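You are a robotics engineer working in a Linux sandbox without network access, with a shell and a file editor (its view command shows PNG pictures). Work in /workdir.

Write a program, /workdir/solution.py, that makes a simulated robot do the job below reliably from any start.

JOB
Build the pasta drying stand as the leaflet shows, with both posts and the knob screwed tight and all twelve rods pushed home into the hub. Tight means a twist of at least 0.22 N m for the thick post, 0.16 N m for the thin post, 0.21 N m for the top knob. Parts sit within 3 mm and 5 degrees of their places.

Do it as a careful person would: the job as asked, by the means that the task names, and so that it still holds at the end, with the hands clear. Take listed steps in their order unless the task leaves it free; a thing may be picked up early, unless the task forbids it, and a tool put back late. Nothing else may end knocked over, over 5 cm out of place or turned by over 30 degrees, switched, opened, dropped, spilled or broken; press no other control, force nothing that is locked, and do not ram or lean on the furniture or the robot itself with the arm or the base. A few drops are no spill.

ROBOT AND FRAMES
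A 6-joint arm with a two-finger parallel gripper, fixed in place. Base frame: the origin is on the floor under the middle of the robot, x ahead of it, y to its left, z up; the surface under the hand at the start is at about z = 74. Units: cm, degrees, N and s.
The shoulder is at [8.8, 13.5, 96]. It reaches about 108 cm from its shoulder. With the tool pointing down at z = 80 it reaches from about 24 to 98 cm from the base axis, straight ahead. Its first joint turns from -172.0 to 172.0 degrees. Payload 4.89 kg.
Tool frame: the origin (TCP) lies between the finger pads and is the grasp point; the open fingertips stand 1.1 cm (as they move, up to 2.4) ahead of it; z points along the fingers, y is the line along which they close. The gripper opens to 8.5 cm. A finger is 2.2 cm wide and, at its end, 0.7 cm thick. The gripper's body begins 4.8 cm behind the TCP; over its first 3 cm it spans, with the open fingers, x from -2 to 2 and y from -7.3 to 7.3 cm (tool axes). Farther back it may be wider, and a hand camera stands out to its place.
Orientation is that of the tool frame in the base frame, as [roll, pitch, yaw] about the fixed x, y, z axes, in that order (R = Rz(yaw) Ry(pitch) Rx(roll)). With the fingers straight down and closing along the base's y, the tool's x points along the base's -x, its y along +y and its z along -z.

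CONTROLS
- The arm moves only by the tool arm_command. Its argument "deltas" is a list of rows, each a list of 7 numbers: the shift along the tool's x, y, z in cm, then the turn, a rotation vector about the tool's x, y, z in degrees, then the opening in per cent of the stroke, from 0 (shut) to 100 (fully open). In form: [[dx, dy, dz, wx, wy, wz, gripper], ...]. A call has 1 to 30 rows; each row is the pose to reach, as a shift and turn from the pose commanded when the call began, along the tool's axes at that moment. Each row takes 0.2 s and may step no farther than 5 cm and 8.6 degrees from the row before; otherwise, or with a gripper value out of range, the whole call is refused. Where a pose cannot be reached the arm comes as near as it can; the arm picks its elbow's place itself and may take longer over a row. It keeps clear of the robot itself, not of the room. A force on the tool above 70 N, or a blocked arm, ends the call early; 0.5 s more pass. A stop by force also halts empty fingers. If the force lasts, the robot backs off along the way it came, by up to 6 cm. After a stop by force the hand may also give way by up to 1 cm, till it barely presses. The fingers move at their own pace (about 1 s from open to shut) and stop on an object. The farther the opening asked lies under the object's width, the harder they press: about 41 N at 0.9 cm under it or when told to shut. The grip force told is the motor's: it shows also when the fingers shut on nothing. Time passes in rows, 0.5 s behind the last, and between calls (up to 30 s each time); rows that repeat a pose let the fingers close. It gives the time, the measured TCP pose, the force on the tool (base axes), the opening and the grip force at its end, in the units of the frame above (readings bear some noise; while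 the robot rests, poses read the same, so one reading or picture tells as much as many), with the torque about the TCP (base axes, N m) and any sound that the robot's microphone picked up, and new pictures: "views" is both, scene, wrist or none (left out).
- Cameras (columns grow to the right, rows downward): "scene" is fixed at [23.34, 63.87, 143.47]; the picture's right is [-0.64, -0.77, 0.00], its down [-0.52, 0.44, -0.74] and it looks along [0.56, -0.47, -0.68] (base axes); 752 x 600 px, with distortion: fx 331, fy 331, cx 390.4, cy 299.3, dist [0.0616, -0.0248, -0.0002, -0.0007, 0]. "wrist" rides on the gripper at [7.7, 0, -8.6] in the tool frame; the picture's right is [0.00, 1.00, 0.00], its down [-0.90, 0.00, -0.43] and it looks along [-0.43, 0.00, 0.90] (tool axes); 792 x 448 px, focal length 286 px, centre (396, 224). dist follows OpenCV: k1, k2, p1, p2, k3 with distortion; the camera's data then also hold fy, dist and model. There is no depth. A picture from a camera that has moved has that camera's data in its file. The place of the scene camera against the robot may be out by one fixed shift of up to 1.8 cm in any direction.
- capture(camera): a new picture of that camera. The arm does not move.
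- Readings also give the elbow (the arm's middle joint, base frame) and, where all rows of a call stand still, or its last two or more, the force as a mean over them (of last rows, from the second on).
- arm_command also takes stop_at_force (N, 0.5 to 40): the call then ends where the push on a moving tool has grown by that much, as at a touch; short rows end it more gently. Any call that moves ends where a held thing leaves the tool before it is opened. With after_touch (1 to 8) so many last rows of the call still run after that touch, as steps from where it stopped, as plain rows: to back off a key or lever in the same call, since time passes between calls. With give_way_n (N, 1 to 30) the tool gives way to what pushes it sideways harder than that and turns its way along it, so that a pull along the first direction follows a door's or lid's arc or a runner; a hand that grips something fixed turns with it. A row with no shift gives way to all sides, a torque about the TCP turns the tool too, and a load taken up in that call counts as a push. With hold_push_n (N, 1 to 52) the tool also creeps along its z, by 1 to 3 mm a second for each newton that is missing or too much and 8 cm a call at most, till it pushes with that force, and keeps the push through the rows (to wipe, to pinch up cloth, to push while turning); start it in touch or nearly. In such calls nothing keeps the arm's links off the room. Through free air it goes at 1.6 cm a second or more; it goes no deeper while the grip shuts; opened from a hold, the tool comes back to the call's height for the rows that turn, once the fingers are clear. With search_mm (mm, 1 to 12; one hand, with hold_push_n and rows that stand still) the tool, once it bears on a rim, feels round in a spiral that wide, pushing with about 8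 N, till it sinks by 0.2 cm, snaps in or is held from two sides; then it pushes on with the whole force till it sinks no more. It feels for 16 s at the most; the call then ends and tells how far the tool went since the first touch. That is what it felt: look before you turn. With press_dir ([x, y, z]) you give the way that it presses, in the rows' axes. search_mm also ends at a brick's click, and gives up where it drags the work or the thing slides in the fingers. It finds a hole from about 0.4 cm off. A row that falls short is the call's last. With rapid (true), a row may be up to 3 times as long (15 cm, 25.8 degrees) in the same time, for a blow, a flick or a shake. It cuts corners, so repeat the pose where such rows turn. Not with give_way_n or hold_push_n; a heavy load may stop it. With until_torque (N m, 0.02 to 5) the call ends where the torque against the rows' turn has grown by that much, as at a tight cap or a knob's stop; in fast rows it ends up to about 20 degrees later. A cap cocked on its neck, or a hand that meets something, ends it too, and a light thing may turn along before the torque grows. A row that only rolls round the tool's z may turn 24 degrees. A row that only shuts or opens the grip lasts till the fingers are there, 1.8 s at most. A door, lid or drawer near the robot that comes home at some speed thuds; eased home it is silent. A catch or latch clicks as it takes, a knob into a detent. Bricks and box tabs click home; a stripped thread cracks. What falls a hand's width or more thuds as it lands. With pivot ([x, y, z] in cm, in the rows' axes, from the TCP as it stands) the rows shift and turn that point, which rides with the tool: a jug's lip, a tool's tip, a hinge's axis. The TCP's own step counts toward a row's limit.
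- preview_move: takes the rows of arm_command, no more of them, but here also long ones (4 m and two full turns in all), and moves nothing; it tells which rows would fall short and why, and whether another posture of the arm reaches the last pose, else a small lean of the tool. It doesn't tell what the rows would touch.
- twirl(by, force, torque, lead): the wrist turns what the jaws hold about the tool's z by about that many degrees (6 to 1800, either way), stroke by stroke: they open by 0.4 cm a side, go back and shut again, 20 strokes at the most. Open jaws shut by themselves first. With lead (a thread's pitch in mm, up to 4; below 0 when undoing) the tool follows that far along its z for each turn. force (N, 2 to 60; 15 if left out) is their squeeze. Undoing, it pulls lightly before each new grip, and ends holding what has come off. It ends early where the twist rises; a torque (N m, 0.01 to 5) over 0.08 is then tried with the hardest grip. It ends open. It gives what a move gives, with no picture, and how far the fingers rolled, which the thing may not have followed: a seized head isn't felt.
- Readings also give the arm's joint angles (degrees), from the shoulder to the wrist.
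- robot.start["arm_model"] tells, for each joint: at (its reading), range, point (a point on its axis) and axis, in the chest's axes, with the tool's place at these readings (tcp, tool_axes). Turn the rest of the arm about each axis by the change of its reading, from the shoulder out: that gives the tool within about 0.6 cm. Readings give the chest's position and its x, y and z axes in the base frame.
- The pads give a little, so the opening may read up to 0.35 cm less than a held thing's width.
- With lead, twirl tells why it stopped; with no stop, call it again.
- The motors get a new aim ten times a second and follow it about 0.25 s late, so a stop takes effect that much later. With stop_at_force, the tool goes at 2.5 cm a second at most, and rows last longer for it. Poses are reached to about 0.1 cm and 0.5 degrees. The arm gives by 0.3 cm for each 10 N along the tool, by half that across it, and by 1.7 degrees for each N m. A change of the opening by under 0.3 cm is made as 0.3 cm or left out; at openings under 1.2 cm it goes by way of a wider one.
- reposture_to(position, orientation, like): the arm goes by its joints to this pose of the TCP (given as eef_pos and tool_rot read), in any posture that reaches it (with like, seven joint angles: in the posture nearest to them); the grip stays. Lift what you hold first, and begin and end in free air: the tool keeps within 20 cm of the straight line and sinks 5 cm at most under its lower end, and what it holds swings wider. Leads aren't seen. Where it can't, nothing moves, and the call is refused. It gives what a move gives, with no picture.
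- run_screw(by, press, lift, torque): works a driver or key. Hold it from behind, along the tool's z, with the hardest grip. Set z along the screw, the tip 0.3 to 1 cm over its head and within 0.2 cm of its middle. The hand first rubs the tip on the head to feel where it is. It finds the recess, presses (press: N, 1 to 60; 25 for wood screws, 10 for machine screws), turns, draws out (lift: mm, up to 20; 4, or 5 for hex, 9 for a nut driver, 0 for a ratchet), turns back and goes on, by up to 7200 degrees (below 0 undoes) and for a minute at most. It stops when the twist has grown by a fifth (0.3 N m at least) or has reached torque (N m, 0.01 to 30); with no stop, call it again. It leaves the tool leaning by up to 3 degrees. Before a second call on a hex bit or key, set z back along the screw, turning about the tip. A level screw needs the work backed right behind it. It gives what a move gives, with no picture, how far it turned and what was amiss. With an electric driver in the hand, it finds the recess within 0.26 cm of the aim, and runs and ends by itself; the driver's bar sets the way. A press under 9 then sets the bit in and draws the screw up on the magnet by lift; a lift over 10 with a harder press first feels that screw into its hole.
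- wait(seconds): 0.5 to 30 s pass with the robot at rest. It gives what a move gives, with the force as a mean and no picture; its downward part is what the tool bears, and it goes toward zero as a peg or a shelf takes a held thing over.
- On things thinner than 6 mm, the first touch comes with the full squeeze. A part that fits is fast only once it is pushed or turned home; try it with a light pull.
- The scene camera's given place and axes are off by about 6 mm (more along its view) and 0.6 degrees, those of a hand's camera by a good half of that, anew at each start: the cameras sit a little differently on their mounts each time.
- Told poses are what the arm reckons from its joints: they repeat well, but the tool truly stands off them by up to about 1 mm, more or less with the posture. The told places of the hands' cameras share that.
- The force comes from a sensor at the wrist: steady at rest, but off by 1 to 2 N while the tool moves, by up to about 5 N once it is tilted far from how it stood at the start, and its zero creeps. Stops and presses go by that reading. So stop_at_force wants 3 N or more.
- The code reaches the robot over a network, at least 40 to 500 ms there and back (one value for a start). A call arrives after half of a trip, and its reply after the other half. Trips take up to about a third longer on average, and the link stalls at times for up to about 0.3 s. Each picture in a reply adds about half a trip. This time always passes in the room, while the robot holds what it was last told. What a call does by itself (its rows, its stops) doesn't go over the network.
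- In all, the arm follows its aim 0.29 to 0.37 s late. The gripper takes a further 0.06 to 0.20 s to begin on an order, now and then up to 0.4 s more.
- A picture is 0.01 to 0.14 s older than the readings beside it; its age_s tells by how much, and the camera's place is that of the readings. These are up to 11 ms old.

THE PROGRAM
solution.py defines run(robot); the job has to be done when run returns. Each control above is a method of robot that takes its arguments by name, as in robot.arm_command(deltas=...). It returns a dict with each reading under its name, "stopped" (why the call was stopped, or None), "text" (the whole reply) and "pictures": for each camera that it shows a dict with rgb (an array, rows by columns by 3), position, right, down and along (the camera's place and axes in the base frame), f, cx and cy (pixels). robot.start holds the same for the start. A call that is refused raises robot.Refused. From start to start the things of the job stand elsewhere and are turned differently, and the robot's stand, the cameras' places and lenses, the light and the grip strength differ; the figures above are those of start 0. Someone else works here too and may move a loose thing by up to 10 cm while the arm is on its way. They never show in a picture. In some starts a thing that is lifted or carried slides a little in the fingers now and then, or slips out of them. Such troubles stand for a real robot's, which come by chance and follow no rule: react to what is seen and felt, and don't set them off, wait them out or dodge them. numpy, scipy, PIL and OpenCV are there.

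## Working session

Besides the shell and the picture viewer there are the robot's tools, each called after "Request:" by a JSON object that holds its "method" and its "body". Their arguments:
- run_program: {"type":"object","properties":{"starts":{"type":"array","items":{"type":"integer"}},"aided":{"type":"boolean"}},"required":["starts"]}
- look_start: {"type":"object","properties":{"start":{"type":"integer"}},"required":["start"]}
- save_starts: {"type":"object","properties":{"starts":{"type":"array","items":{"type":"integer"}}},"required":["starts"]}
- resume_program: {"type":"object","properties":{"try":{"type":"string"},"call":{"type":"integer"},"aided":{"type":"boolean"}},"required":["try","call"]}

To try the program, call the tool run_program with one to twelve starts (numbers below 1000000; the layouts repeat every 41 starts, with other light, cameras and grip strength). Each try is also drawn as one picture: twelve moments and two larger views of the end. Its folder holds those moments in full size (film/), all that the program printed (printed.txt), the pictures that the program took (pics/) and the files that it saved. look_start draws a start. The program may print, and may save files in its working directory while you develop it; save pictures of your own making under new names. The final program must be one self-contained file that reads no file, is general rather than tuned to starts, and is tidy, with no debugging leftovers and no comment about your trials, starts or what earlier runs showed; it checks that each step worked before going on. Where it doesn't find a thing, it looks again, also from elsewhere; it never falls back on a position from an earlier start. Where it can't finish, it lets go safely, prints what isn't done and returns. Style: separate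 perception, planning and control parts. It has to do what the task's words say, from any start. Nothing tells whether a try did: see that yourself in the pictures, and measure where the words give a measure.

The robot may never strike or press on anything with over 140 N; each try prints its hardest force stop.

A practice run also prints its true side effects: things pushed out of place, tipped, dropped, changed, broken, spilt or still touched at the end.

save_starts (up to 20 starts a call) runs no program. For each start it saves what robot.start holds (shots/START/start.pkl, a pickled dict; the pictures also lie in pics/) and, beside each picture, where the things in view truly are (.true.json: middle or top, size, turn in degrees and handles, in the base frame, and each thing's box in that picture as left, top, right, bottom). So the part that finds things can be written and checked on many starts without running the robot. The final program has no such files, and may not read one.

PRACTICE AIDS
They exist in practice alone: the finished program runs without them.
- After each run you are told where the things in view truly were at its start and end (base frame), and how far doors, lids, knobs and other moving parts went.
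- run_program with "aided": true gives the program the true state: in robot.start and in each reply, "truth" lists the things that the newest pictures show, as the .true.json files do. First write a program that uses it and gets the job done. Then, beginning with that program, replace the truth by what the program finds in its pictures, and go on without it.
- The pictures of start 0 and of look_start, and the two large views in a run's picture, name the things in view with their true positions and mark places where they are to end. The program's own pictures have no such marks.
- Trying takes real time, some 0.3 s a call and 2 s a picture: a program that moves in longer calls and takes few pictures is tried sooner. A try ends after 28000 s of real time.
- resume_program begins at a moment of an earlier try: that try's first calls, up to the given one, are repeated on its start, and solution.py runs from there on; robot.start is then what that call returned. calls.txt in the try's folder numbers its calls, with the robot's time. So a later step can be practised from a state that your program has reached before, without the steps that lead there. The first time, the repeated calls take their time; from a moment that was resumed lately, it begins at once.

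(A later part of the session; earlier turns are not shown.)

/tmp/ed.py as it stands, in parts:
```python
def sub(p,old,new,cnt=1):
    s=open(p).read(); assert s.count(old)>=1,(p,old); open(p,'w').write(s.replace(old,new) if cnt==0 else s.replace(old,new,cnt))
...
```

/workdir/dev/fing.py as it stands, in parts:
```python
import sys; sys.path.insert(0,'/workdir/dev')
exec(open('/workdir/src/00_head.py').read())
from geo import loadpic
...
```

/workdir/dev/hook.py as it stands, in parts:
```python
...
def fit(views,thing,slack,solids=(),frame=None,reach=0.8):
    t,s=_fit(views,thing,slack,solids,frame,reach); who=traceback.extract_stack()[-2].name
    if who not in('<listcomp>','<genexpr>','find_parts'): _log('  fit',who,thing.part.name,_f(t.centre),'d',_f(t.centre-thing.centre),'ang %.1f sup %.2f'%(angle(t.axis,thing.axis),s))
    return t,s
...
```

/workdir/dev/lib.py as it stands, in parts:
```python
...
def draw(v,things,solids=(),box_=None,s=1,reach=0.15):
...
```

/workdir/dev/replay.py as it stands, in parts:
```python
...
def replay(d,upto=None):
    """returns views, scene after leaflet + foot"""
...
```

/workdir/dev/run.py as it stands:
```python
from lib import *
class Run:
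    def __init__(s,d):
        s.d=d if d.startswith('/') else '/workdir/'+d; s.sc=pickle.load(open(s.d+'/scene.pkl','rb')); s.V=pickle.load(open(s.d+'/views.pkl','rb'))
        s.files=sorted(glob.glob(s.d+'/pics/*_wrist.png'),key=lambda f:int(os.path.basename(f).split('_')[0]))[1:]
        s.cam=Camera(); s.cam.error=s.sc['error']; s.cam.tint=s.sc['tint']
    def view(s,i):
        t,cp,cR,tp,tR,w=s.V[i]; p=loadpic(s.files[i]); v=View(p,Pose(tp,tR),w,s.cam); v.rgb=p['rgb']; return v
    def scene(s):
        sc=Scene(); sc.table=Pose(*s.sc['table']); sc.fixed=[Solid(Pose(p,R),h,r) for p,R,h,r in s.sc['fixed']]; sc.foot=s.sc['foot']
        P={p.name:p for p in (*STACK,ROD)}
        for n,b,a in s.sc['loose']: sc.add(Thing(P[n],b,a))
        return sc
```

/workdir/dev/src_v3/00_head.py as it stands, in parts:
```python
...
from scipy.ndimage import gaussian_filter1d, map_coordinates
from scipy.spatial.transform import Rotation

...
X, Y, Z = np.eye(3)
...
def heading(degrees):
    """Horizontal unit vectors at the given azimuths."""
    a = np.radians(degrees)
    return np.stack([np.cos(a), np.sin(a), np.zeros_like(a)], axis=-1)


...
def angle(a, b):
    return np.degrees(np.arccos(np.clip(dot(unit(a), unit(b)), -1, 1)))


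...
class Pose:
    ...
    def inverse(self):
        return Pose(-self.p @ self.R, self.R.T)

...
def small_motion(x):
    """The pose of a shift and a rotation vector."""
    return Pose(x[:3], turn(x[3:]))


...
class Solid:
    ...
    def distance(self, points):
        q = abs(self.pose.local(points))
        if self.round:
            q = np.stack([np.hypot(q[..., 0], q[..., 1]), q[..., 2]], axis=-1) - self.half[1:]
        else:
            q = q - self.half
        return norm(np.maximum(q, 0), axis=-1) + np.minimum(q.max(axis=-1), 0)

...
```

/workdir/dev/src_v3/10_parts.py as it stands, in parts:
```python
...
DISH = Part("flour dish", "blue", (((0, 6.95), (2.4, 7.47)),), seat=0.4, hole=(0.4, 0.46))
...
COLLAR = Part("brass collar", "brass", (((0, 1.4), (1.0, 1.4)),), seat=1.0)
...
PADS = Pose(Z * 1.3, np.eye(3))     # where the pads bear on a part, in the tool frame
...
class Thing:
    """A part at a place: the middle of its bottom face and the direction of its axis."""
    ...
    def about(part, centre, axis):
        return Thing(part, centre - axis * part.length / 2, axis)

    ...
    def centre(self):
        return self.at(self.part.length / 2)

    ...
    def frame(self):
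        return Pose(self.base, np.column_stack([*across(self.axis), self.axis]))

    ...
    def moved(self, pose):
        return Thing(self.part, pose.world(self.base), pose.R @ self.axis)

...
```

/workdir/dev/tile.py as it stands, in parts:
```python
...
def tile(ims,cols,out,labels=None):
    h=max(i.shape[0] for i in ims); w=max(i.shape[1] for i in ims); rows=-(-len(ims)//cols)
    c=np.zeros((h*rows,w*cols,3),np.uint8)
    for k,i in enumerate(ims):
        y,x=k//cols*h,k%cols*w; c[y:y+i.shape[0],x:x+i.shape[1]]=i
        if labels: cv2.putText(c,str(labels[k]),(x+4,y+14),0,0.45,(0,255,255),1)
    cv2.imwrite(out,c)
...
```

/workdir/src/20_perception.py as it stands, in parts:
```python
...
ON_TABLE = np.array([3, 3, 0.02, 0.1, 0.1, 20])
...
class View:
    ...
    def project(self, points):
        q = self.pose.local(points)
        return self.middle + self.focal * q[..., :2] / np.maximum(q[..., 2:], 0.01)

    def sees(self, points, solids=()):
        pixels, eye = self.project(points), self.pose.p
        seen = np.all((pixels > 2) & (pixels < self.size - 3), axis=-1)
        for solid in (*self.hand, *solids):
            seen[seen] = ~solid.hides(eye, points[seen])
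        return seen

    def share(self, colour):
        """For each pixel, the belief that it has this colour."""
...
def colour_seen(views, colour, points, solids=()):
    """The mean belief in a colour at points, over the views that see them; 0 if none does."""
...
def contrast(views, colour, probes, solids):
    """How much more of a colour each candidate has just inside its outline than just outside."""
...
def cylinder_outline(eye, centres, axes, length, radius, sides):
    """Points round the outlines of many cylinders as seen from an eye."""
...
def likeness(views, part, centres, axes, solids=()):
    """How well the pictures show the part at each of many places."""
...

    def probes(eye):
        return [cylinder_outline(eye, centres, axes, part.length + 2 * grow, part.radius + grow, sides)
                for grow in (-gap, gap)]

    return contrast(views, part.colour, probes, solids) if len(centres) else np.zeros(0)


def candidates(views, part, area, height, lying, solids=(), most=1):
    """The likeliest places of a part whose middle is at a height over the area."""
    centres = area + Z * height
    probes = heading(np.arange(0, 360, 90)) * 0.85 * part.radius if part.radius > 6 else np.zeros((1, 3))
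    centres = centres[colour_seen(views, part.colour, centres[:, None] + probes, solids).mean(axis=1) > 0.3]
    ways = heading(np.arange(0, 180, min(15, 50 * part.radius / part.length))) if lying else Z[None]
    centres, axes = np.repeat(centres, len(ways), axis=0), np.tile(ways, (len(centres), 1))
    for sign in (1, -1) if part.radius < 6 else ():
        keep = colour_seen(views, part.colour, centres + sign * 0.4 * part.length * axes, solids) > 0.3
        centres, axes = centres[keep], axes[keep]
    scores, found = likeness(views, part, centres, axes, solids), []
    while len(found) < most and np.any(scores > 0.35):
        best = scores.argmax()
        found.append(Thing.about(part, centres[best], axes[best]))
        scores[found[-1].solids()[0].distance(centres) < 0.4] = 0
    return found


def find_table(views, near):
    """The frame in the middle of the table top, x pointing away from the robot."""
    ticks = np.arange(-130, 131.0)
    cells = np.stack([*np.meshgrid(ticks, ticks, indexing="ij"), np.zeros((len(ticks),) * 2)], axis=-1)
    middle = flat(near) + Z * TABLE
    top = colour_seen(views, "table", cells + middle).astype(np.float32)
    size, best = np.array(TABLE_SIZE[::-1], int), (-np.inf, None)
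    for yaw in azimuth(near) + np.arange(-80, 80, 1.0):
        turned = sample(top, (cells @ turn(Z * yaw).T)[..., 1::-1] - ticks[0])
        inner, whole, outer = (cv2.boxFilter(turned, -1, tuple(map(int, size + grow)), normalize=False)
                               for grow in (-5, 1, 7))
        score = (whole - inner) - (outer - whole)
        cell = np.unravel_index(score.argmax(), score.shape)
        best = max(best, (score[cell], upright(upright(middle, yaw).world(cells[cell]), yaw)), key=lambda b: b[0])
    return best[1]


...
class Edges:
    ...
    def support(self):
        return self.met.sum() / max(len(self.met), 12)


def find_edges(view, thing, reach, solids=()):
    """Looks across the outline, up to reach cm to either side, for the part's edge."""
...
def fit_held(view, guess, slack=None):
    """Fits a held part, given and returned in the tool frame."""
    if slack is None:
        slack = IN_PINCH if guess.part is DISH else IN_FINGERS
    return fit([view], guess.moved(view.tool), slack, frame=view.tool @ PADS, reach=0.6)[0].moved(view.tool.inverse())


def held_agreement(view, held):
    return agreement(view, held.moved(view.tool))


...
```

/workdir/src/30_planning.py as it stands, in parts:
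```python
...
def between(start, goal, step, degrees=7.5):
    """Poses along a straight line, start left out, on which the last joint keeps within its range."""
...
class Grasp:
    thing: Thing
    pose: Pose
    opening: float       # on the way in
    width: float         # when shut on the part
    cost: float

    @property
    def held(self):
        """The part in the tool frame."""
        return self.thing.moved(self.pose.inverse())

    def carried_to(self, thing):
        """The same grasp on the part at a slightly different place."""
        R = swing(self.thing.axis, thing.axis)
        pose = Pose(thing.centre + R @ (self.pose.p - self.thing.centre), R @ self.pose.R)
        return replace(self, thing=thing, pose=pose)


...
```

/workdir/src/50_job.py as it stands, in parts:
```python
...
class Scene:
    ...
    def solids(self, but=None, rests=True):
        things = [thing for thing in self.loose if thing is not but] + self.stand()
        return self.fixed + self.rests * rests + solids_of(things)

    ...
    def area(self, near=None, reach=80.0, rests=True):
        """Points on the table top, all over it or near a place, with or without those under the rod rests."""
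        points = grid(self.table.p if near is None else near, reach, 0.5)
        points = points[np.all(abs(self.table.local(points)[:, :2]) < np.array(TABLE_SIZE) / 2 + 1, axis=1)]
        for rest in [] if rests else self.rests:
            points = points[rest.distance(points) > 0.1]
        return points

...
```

```bash
cd /workdir/dev && cat > t4.py <<'EOF'
from replay import *
views,sc,leaf,view=replay('runs/033_start19')
true=Thing(COLLAR,np.array([79.5,-43.9,74.]),Z)
print('cand',[c.centre for c in candidates(views,COLLAR,sc.area(),0.5,False,sc.fixed,3)])
print('like',likeness(views,COLLAR,true.centre[None],Z[None],sc.fixed), colour_seen(views,'brass',true.centre[None],sc.fixed))
t,s=fit(views,true,ON_TABLE,sc.fixed); print(t.centre,s)
ims=[]
for v in views:
    if v.sees(true.centre[None],sc.fixed)[0]:
        c=np.clip(v.project(t.centre),30,v.size-30); x0,y0=(c-30).astype(int)
        ims.append(draw(v,[t],sc.fixed,(*(c-30),*(c+30)),4)[:236,:236]); ims.append(cv2.cvtColor(cv2.resize(v.share('brass')[y0:y0+59,x0:x0+59],None,fx=4,fy=4),cv2.COLOR_GRAY2BGR))
        print(find_edges(v,t,0.15,sc.fixed).support())
ims+= [np.zeros_like(ims[0])]*(-len(ims)%6)
cv2.imwrite('/workdir/dev/out.png',np.vstack([np.hstack(ims[i:i+6]) for i in range(0,len(ims),6)]))
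EOF
python3 t4.py
```

```text
cand []
like [0.35] [0.4]
[ 79.39 -43.92  74.5 ] 0.359504132231405
0.375
0.6666666666666666
0.21428571428571427
0.0
0.15384615384615385
0.5
0.6111111111111112
0.5
0.4583333333333333
0.2
0.24242424242424243
0.4230769230769231
```

View /workdir/dev/out.png

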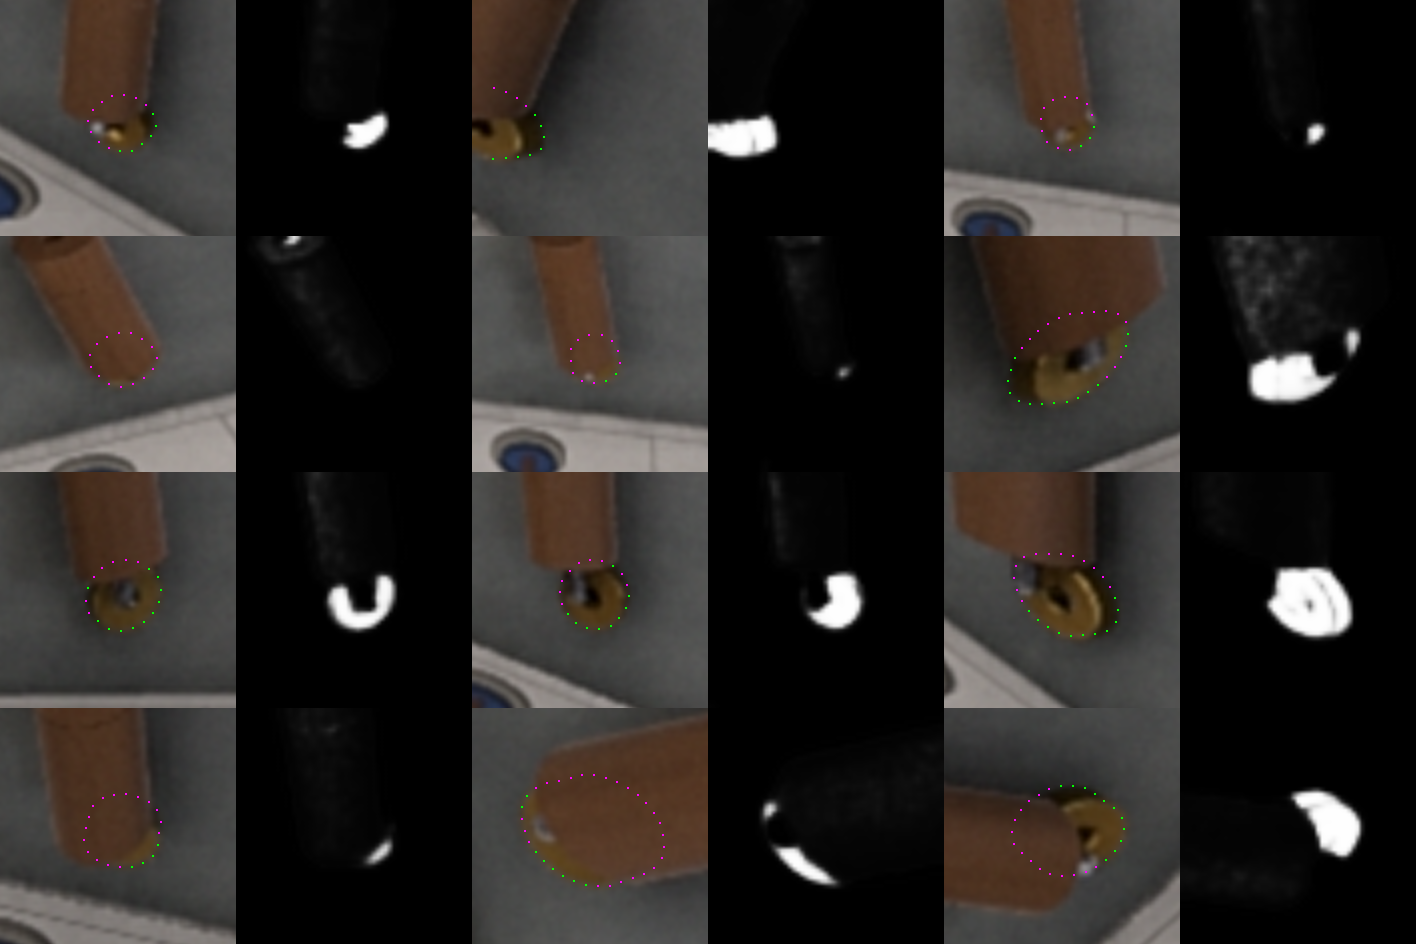

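```bash
cd /workdir && sed -n '/^cal/,/c24 /p' runs/033_start30/log.txt | cut -c1-200; echo; sed -n '/^cal/,/>> inspect/p' runs/033_start37/log.txt | cut -c1-200; python3 dev/summ.py runs/033_start{11,13,15,16,17,22,37,39,28} 2>&1 | cut -c1-200
```

```text
cal [-0.03,-0.51,-0.23,0.09,-0.2,-0.11] foot [69.4,-19.07,74.] cpu 50
    flour dish [110.06,-12.68,75.2] [0.,-0.,1.]
    thick post [88.33,-23.2,75.79] [0.22,-0.97,-0.]
    thin post [64.36,-35.15,78.25] [-0.,0.,1.]
    rod hub [68.24,-65.42,75.19] [0.,-0.,1.]
    brass collar [101.47,-27.55,74.5] [0.,-0.,1.]
    top knob [80.37,-9.96,75.7] [-0.,0.,1.]
    rods 12
>> put_on flour dish
>> shift flour dish 
>> take flour dish flour dish
 c15 t85 go/travel 8 [99.62,-15.39,85.62] e [-0.09,0.08,0.06] q7 56 F [0.,-0.6,-0.5] Tz 0.03 w 2.16 0.0  
 look 13
  fit fit_loose flour dish [110.12,-12.65,75.2] d [0.06,0.03,-0.] ang 0.0 sup 0.95
  loose resight flour dish [110.12,-12.65,75.2] d [0.06,0.03,-0.] ang 0.0 sup 0.95 agr 0.93
 c16 t87 take/travel 2 [100.39,-15.15,83.7] e [-0.02,0.12,0.03] q7 56 F [0.1,-0.5,0.] Tz 0.01 w 2.16 0.1  
 c17 t92 take/feel 18 [102.63,-14.69,77.05] e [-0.03,-0.03,-0.02] q7 57 F [0.2,-0.2,-0.2] Tz 0.03 w 2.16 0.0  
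 look 14
  fit fit_loose flour dish [110.17,-12.65,75.2] d [0.05,0.,0.] ang 0.0 sup 0.94
  loose take flour dish [110.17,-12.65,75.2] d [0.05,0.,0.] ang 0.0 sup 0.94 agr 0.94
 c18 t94 take/grip 2 [102.64,-14.68,77.12] e [-0.02,-0.02,0.05] q7 57 F [0.8,-0.5,1.4] Tz 0.02 w 0.4 32.9  
 look 15
  fit take flour dish [110.22,-13.05,75.2] d [0.05,-0.4,0.] ang 0.0 sup 0.42
  fit fit_held flour dish [109.83,-12.96,75.34] d [-0.39,0.09,0.14] ang 5.9 sup 0.42
 c19 t96 pick/travel 3 [102.64,-14.6,80.03] e [-0.02,0.06,-0.04] q7 57 F [0.1,-0.2,-2.1] Tz 0.01 w 0.4 33.3  
!! shift the flour dish cannot reach its place as it is held
!! put_on the flour dish cannot reach its place as it is held
>> recover
>> put_back
 c20 t97 go/travel 2 [102.84,-14.18,79.73] e [0.02,0.04,0.08] q7 57 F [0.1,-0.8,-1.4] Tz 0.05 w 0.4 33.5  
 c21 t100 set_down/feel 16 [102.8,-14.21,77.2] e [0.,0.,0.] q7 57 F [0.,-1.2,0.2] Tz 0.06 w 0.4 34.1 stopped in row 13: the force on the tool changed 
 c22 t102 release/grip 2 [102.9,-14.23,77.22] e [0.1,-0.02,0.02] q7 58 F [-0.1,-0.5,-0.3] Tz 0.04 w 2.2 0.0  
 c23 t104 release/travel 6 [99.43,-14.36,85.54] e [0.08,-0.03,0.03] q7 57 F [0.2,-0.4,-0.7] Tz 0.01 w 2.2 0.0  
>> put_on flour dish
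>> shift flour dish 
>> take flour dish flour dish
 c24 t110 go/travel 2 [99.77,-15.45,85.52] e [0.,-0.01,-0.04] q7 57 F [0.2,0.,-0.4] Tz 0.0 w 2.2 0.0  

cal [0.28,0.29,0.,-0.26,-0.23,-0.19] foot [72.95,-15.2,74.] cpu 43
    flour dish [109.24,-15.44,75.22] [-0.,-0.,1.]
    thick post [64.02,-35.91,75.79] [0.98,-0.18,-0.]
    thin post [62.09,-50.87,78.25] [0.,0.,1.]
    rod hub [60.74,-70.72,75.2] [-0.,0.,1.]
    brass collar [103.23,-28.43,74.5] [0.,-0.,1.]
    top knob [93.74,-21.78,75.71] [0.,-0.,1.]
    rods 12
>> put_on flour dish
>> take flour dish 
 c15 t83 go/travel 8 [99.77,-15.36,85.94] e [-0.07,0.08,-0.] q7 72 F [0.,0.,0.6] Tz -0.01 w 2.2 0.1  
 look 13
  fit fit_loose flour dish [109.26,-15.42,75.24] d [0.02,0.01,0.02] ang 0.0 sup 0.94
  loose resight flour dish [109.26,-15.42,75.24] d [0.02,0.01,0.02] ang 0.0 sup 0.94 agr 0.95
 c16 t84 take/travel 2 [100.3,-15.39,84.06] e [0.02,0.03,0.06] q7 72 F [0.,0.1,0.2] Tz 0.0 w 2.2 0.0  
 c17 t88 take/feel 17 [101.88,-15.42,77.19] e [0.07,0.,0.02] q7 72 F [0.1,-0.2,-0.3] Tz 0.0 w 2.2 0.0  
 look 14
  fit fit_loose flour dish [109.19,-15.4,75.24] d [-0.07,0.02,0.] ang 0.0 sup 0.99
  loose take flour dish [109.19,-15.4,75.24] d [-0.07,0.02,0.] ang 0.0 sup 0.99 agr 0.99
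 c18 t90 take/grip 2 [101.85,-15.41,77.19] e [0.04,0.01,0.02] q7 72 F [0.2,-0.3,0.2] Tz 0.01 w 0.6 21.2  
 look 15
  fit take flour dish [109.28,-15.36,75.24] d [0.09,0.04,0.] ang 0.0 sup 0.83
  fit fit_held flour dish [109.26,-15.36,75.33] d [-0.02,0.,0.09] ang 1.1 sup 0.95
 c19 t92 pick/travel 3 [101.75,-15.45,80.15] e [-0.06,-0.03,-0.02] q7 72 F [0.6,-0.7,-0.7] Tz 0.02 w 0.6 21.3  
 c20 t96 go/travel 15 [65.57,-15.25,82.77] e [-0.01,0.01,-0.04] q7 61 F [0.5,-0.4,-0.4] Tz 0.01 w 0.6 22.0  
 look 16
>> check_load 
  load [0.06,6.6,4.6] [-0.,0.2,-0.98] agr 0.94 0.93 slid 0.00
  fit stand_in_place marble foot [72.95,-15.18,75.1] d [0.,0.03,0.] ang 0.0 sup 0.89
 c21 t97 put_on/travel 2 [65.63,-15.26,82.31] e [0.05,-0.01,0.] q7 61 F [0.3,-0.2,-1.] Tz 0.02 w 0.6 21.7  
 c22 t99 put_on/feel 7 [65.6,-15.27,81.13] e [0.02,-0.02,0.02] q7 61 F [0.5,-0.4,-0.5] Tz 0.01 w 0.6 21.1  
 c23 t102 put_on/feel 13 [65.6,-15.28,79.41] e [0.,0.,0.] q7 61 F [0.4,-0.5,0.5] Tz 0.03 w 0.6 21.1 stopped in row 11: the force on the tool changed 
 c24 t103 release/grip 2 [65.6,-15.28,79.41] e [0.,0.,0.] q7 61 F [0.6,-0.6,0.2] Tz 0.03 w 2.2 0.0  
 c25 t104 release/travel 4 [64.83,-15.28,83.34] e [0.01,0.,0.01] q7 61 F [0.,-0.5,0.1] Tz 0.02 w 2.2 0.0  
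>> inspect flour dish
033_start11 t690 push 0/0    tw 0.51 0.40 0.36 slid
       c20 t96 go/travel 20 [79.6,-34.95,83.71] e [ stopped in row 6: the held thing left the tool;  
      !! put_on a move was stopped: stopped in row 6: the held thi
      >> seek flour dish 
      >> shift thick post 
      >> shift top knob 
       c152 t435 pick/travel 3 [34.13,-77.96,81.78] stopped in row 3: the held thing left the tool;  
      !! put_on a move was stopped: stopped in row 3: the held thi
      >> seek rod hub 
      >> shift top knob 
      Traceback (most recent call last):
033_start13 t714 push 0/0    tw 0.29 0.27 0.25 slid
      >> seek flour dish 
      !! put_on the flour dish is not between the fingers
      >> shift thick post
      Traceback (most recent call last):
033_start15 t621 push 0/0    tw 0.51 0.30 0.49 slid
      Traceback (most recent call last):
033_start16 t616 push 1/1 short 0.07..0.07   tw 0.52 0.22 0.36 slid 0.5
       c83 t236 pick/travel 3 [59.64,-56.34,87.17]   stopped in row 3: the held thing left the tool;  
      !! put_on a move was stopped: stopped in row 3: the held thi
      >> seek thin post 
      Traceback (most recent call last):
033_start17 t629 push 0/0    tw 0.40 0.31 0.39 slid
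      >> shift top knob 
       c89 t271 pick/travel 3 [41.95,-41.13,87.13]   stopped in row 3: the held thing left the tool;  
      !! put_on a move was stopped: stopped in row 3: the held thi
      >> seek thin post 
      Traceback (most recent call last):
033_start22 t742 push 0/0    tw 0.32 0.30 0.30 slid
      >> shift thick post
      >> shift brass collar 
      Traceback (most recent call last):
033_start37 t698 push 0/0    tw 0.31 0.27 0.27 slid 0.3
      >> shift brass collar
      Traceback (most recent call last):
033_start39 t915 push 1/1 short -0.04..-0.04 ex 1.54..1.54 minsup 0.05 b0F:y0.3 tw 0.36 0.26 0.27 slid
      >> shift brass collar
      >> shift top knob
      >> seek thick post 
      !! put_on the thick post is not between the fingers
      >> shift thick post 
       c300 t870 go/travel 9 [67.95,-55.25,97.26] e stopped in row 8: the held thing left the tool;  ['heard: thud']
      !! insert_rod a move was stopped: stopped in row 8: the held
      >> seek drying rod 
      Traceback (most recent call last):
033_start28 t628 push 0/0    tw 0.34 0.28 0.36 slid
       c4 t11 go/travel 13 [-2.67,-51.37,115.96] e   ["out of reach, approached as far as the arm can: row 11 (row 11: the arm would
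      >> shift brass collar 
      Traceback (most recent call last):
```

```bash
cd /workdir/dev && cat > t4.py <<'EOF'
from run import *
r=Run('runs/033_start30')
v0,v=r.view(14),r.view(15)
th=Thing(DISH,np.array([110.17,-12.65,74.]),Z)
held=th.moved(v.tool.inverse())
a=fit_held(v,held)
ims=[draw(v0,[th]),draw(v,[a.moved(v.tool)])]
print(held.base,held.axis,a.base,a.axis,held_agreement(v,a))
for ang in (-14,-7,0,7,14):
    g=held.moved(PADS@small_motion(np.array([0,0,0,ang,0,0.]))@PADS.inverse())
    b=fit_held(v,g); print(ang,b.base,b.axis,angle(b.axis,held.axis),held_agreement(v,b))
    if ang in(-7,7): ims.append(draw(v,[b.moved(v.tool)]))
cv2.imwrite('out.png',np.vstack([np.hstack(ims[:2]),np.hstack(ims[2:])]))
EOF
python3 t4.py; sed -n '/c29[0-9] /,$p' ../runs/033_start39/log.txt | cut -c1-190 | head -90
```

```text
[-0.01  6.31  5.54] [-0.    0.33 -0.94] [0.15 6.03 4.93] [-0.12  0.35 -0.93] 0.43544984691978045
-14 [-0.17  6.57  4.52] [ 0.    0.19 -0.98] 8.807521860137149 0.9203486274418208
-7 [-0.17  6.56  4.51] [ 0.    0.19 -0.98] 8.723332931958083 0.9053803798499103
0 [0.15 6.03 4.93] [-0.12  0.35 -0.93] 6.654102711827749 0.43544984691978045
7 [-0.46  5.63  5.49] [-0.05  0.44 -0.9 ] 7.083666594052913 0.40071945462338965
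14 [-0.75  5.25  6.76] [-0.09  0.53 -0.84] 13.574407685981532 0.3340321052037173
 c290 t841 push_home/bear 3 [73.47,-48.58,96.77] e [0.12,-0.09,0.02] q7 -0 F [2.7,-2.5,-1.] Tz 0.0 w 0.95 21.4  
 c291 t843 push_home/bear 3 [73.44,-48.59,96.79] e [0.12,-0.13,0.04] q7 -0 F [6.7,-4.8,-1.4] Tz -0.05 w 0.95 21.8  
  push az -45 bank -0 front -1 True [-0.04,-0.01,0.05]
 c292 t845 release/grip 2 [73.45,-48.6,96.79] e [0.13,-0.14,0.04] q7 -0 F [0.5,-0.2,-1.] Tz 0.0 w 2.16 0.1  
 c293 t846 release/travel 4 [73.22,-48.44,100.79] e [-0.04,0.,0.04] q7 -0 F [0.7,0.,-1.5] Tz -0.02 w 2.16 0.0  
>> take drying rod 
 c294 t850 go/travel 13 [69.82,-19.07,86.54] e [-0.02,0.,0.04] q7 29 F [0.9,0.,-1.4] Tz 0.02 w 2.16 0.0  
 look 69
  fit fit_loose drying rod [69.25,-18.12,76.11] d [0.06,-0.06,-0.] ang 0.0 sup 0.97
  fit fit_loose drying rod [68.89,-17.56,76.11] d [0.35,-0.51,0.] ang 0.0 sup 0.88
  fit fit_loose drying rod [69.8,-18.98,76.11] d [-0.04,0.09,0.] ang 0.0 sup 0.87
  loose resight drying rod [69.25,-18.12,76.11] d [0.06,-0.06,-0.] ang 0.0 sup 0.97 agr 0.84
 c295 t852 take/travel 2 [69.9,-19.15,84.49] e [0.,-0.02,-0.01] q7 29 F [0.3,-0.1,-1.] Tz 0.03 w 2.16 0.0  
 c296 t856 take/feel 16 [69.86,-19.11,77.53] e [-0.04,0.02,0.03] q7 29 F [0.6,0.,-0.8] Tz 0.01 w 2.16 0.1  
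 look 70
  fit fit_loose drying rod [69.24,-18.13,76.11] d [-0.,-0.01,0.] ang 0.0 sup 0.93
  fit fit_loose drying rod [69.17,-18.01,76.11] d [0.57,-0.9,0.] ang 0.0 sup 0.89
  fit fit_loose drying rod [69.7,-18.85,76.11] d [-0.19,0.28,0.] ang 0.0 sup 0.83
  loose take drying rod [69.24,-18.13,76.11] d [-0.,-0.01,0.] ang 0.0 sup 0.93 agr 0.96
 c297 t857 take/grip 2 [69.86,-19.11,77.53] e [-0.04,0.02,0.03] q7 29 F [0.7,0.,-0.5] Tz 0.02 w 0.95 21.5  
 look 71
  fit take drying rod [69.27,-18.11,76.11] d [0.03,0.02,-0.] ang 0.0 sup 0.91
  fit fit_held drying rod [69.27,-18.11,76.1] d [0.,-0.,-0.01] ang 0.7 sup 0.91
 c298 t859 pick/travel 3 [69.85,-19.09,80.54] e [-0.05,0.04,0.04] q7 29 F [0.7,0.1,-1.7] Tz 0.0 w 0.95 21.4  
>> insert_rod
 c299 t867 go/travel 30 [55.74,-57.25,99.93] e [0.07,-0.04,-0.04] q7 -138 F [0.6,0.2,-1.3] Tz 0.01 w 0.95 21.9  
 c300 t870 go/travel 9 [67.95,-55.25,97.26] e [0.,0.,0.] q7 -154 F [0.3,0.,-1.] Tz 0.01 w 0.0 18.1 stopped in row 8: the held thing left the tool;  ['heard: thud']
!! insert_rod a move was stopped: stopped in row 8: the held thing left the tool; the commanded pose is now the measured one
>> recover
 c301 t871 let_go/grip 2 [67.93,-55.28,97.24] e [-0.02,-0.03,-0.02] q7 -154 F [0.8,-0.2,-0.9] Tz 0.02 w 2.19 0.0  
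 c302 t873 draw_back/travel 4 [67.92,-55.28,102.23] e [-0.04,-0.,-0.03] q7 -154 F [1.,-0.4,-1.5] Tz 0.02 w 2.19 0.1  
>> inspect drying rod
 c303 t878 go/travel 21 [68.21,-50.87,104.55] e [-0.05,-0.07,0.02] q7 -10 F [1.4,-0.2,-1.3] Tz -0.05 w 2.19 0.1  
 c304 t880 go/grip 2 [68.21,-50.87,104.54] e [-0.03,-0.04,0.01] q7 -10 F [1.3,0.2,-1.6] Tz -0.06 w 8.48 0.0  
 look 72
 c305 t882 go/travel 7 [67.76,-52.09,104.55] e [-0.04,0.01,0.02] q7 -54 F [0.4,0.,-1.2] Tz 0.02 w 8.48 0.2  
 look 73
  fit fit_mounted drying rod [69.79,-52.1,95.3] d [-0.03,-0.03,-0.] ang 0.4 sup 0.01
  fit fit_mounted drying rod [70.06,-53.13,95.37] d [0.03,-0.28,0.07] ang 0.6 sup 0.03
  fit fit_mounted drying rod [70.26,-53.55,95.41] d [0.03,0.07,0.11] ang 0.9 sup 0.05
  rodend az -75 ex 1.54 yaw 0.3 droop 0.8 sup 0.05
>> seek drying rod 
 c306 t885 go/travel 8 [65.2,-52.75,101.44] e [0.01,0.04,-0.06] q7 -10 F [0.6,-0.6,-1.1] Tz 0.01 w 8.48 0.0  
 look 74
 c307 t888 go/travel 12 [65.05,-57.61,101.53] e [0.,-0.07,0.03] q7 -92 F [0.6,0.1,-1.1] Tz 0.01 w 8.48 0.1  
 look 75
 c308 t894 go/travel 23 [69.92,-52.11,101.52] e [0.02,-0.01,0.02] q7 73 F [0.2,0.,-1.] Tz 0.02 w 8.48 0.1  
 look 76
>> take drying rod 
 c309 t898 go/travel 9 [64.25,-59.36,85.57] e [0.,0.01,0.03] q7 26 F [0.5,-0.2,-1.1] Tz 0.02 w 2.24 0.0  
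 look 77
  fit fit_loose drying rod [64.12,-58.47,74.5] d [0.06,-0.28,0.] ang 0.1 sup 0.94
  fit fit_loose drying rod [64.,-57.73,74.5] d [0.13,-0.72,0.] ang 0.1 sup 0.87
  fit fit_loose drying rod [64.12,-58.47,74.5] d [-0.13,0.91,0.] ang 0.1 sup 0.94
  loose resight drying rod [64.12,-58.47,74.5] d [0.06,-0.28,0.] ang 0.1 sup 0.94 agr 0.73
 c310 t899 take/travel 2 [64.29,-59.65,83.53] e [-0.01,0.,-0.01] q7 26 F [0.4,-0.1,-0.8] Tz 0.03 w 2.24 0.1  
 c311 t903 take/feel 17 [64.27,-59.65,76.53] e [-0.03,0.,-0.01] q7 26 F [1.,0.3,-0.8] Tz 0.02 w 2.24 0.0  
 look 78
  fit fit_loose drying rod [64.11,-58.29,74.5] d [-0.01,0.17,0.] ang 0.0 sup 0.93
  fit fit_loose drying rod [64.09,-58.17,74.5] d [0.15,-0.89,0.] ang 0.0 sup 0.91
  fit fit_loose drying rod [64.23,-59.1,74.5] d [-0.07,0.55,0.] ang 0.0 sup 0.85
  loose take drying rod [64.11,-58.29,74.5] d [-0.01,0.17,0.] ang 0.0 sup 0.93 agr 0.88
 c312 t905 take/grip 2 [64.27,-59.66,76.54] e [-0.03,-0.01,-0.] q7 26 F [1.2,0.4,-0.6] Tz 0.01 w 0.95 21.5  
 look 79
  fit take drying rod [64.1,-58.29,74.5] d [-0.01,0.,-0.] ang 0.0 sup 0.87
  fit fit_held drying rod [64.12,-58.43,74.46] d [0.02,-0.14,-0.04] ang 1.0 sup 0.88
 c313 t907 pick/travel 3 [64.29,-59.67,79.55] e [-0.01,-0.02,0.01] q7 26 F [0.7,0.2,-1.2] Tz 0.0 w 0.95 21.5  
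>> insert_rod
 c314 t915 go/travel 29 [79.09,-45.42,97.31] e [0.05,0.03,-0.03] q7 154 F [1.,0.1,-1.1] Tz 0.03 w 0.95 21.8  
 look 80
>> check_load 
  fit fit_held drying rod [80.4,-45.73,95.2] d [0.13,0.05,-0.03] ang 0.5 sup 0.90
  fit fit_held drying rod [80.48,-45.77,94.74] d [-0.36,0.16,0.47] ang 5.0 sup 0.91
  load [-6.01,-0.04,2.02] [1.,0.,0.01] agr 0.85 0.69 slid 0.17
  fit stand_in_place flour dish [67.29,-42.33,77.4] d [0.09,-0.01,0.] ang 0.0 sup 0.87
  hole 0.08
  fit fit_held drying rod [80.4,-45.73,95.21] d [-0.13,0.04,-0.03] ang 1.1 sup 0.90
Traceback (most recent call last):
  File "solution.py", line 1985, in run
    try: _run(robot)
         ~~~~^^^^^^^
  File "solution.py", line 1924, in run
    builder.build()
    ~~~~~~~~~~~~~^^
  File "solution.py", line 1906, in build
    self.persist(self.fill, count)
    ~~~~~~~~~~~~^^^^^^^^^^^^^^^^^^
  File "solution.py", line 1869, in persist
    return step(*arguments)
  File "solution.py", line 1767, in fill
```

View /workdir/dev/out.png

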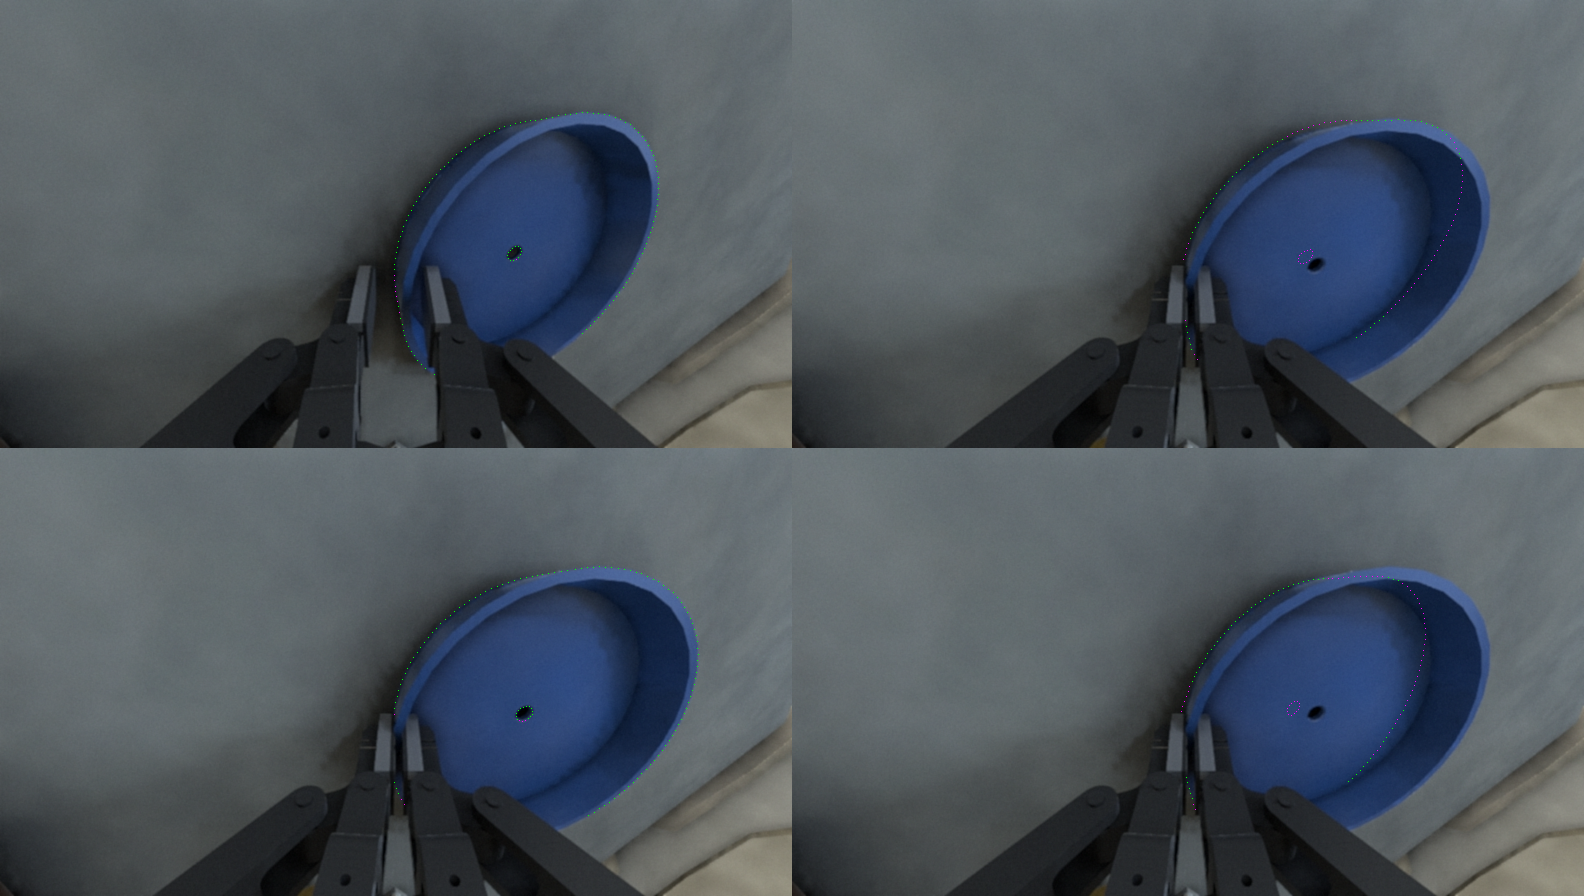

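```bash
cd /workdir && cp -r src dev/src_v4 && PYTHONPATH=dev python3 - <<'EOF'
from ed import *
P,L,J,H='src/20_perception.py','src/30_planning.py','src/50_job.py','src/00_head.py'
sub(H,"from scipy.spatial.transform import Rotation","from scipy.spatial import KDTree\nfrom scipy.spatial.transform import Rotation")
between(P,"def candidates(","def find_table(",'''def candidates(views, part, area, height, lying, solids=(), most=1):
    """The likeliest places of a part whose middle is at a height over the area."""
    centres = area + Z * height
    probes = heading(np.arange(0, 360, 90)) * 0.85 * part.radius if part.radius > 6 else np.zeros((1, 3))
    centres = centres[colour_seen(views, part.colour, centres[:, None] + probes, solids).mean(axis=1) > 0.3]
    if lying:
        centres, axes = lines_through(centres, part)
    else:
        for sign in (1, -1) if part.radius < 6 else ():
            centres = centres[colour_seen(views, part.colour, centres + sign * 0.4 * part.length * Z, solids) > 0.3]
        axes = np.tile(Z, (len(centres), 1))
    scores, found = likeness(views, part, centres, axes, solids), []
    while len(found) < most and np.any(scores > 0.35):
        best = scores.argmax()
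        found.append(Thing.about(part, centres[best], axes[best]))
        scores[found[-1].solids()[0].distance(centres) < 0.4] = 0
    return found


def lines_through(spots, part):
    """The middles and directions of level lines, as long as a part, that run through the spots."""
    tree, ways = KDTree(spots), heading(np.arange(0, 180, min(15, 50 * part.radius / part.length)))
    centres, axes = np.repeat(spots, len(ways), axis=0), np.tile(ways, (len(spots), 1))
    gaps = np.zeros(len(centres))
    for share in (0.42, -0.42, 0.14, -0.14, 0.28, -0.28, 0.35, -0.35):
        gaps += tree.query(centres + share * part.length * axes, distance_upper_bound=0.4)[0] > 0.4
        centres, axes, gaps = centres[gaps < 2], axes[gaps < 2], gaps[gaps < 2]
    return centres, axes


''')
sub(P,'''    def probes(eye):
        return [cylinder_outline(eye, centres, axes, part.length + 2 * grow, part.radius + grow, sides)
                for grow in (-gap, gap)]

    return contrast(views, part.colour, probes, solids) if len(centres) else np.zeros(0)
''','''    def probes(some, eye):
        return [cylinder_outline(eye, centres[some], axes[some], part.length + 2 * grow, part.radius + grow, sides)
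                for grow in (-gap, gap)]

    batches = [slice(i, i + 2000) for i in range(0, len(centres), 2000)]
    return np.concatenate([[], *(contrast(views, part.colour, partial(probes, some), solids) for some in batches)])
''')
between(L,"    cost: float\n\n    @property\n    def held","    def carried_to",'''    cost: float
    squared: Pose = None     # the pose against the part once the pads have turned it square, if they do

    @property
    def held(self):
        """The part in the tool frame."""
        return self.thing.moved((self.squared or self.pose).inverse())

''')
EOF
grep -n "def carried_to" -A 8 src/30_planning.py; grep -n "grasp.held\|\.held\b" src/*.py; cat dev/ed.py
```

```text
204:    def carried_to(self, thing):
205-        """The same grasp on the part at a slightly different place."""
206-        R = swing(self.thing.axis, thing.axis)
207-        pose = Pose(thing.centre + R @ (self.pose.p - self.thing.centre), R @ self.pose.R)
208-        return replace(self, thing=thing, pose=pose)
209-
210-
211-def backed_off(pose, by):
212-    return pose.shifted(-pose.R[:, 2] * by)
src/30_planning.py:308:        placing = gaps[i] >= 0.1 and plan_placing(options[i], options[i].held, target, lead, solids)
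def sub(p,old,new,cnt=1):
    s=open(p).read(); assert s.count(old)>=1,(p,old); open(p,'w').write(s.replace(old,new) if cnt==0 else s.replace(old,new,cnt))
def between(p,a,b,new):
    s=open(p).read(); i=s.index(a); j=s.index(b,i) if b else len(s); open(p,'w').write(s[:i]+new+s[j:])
```

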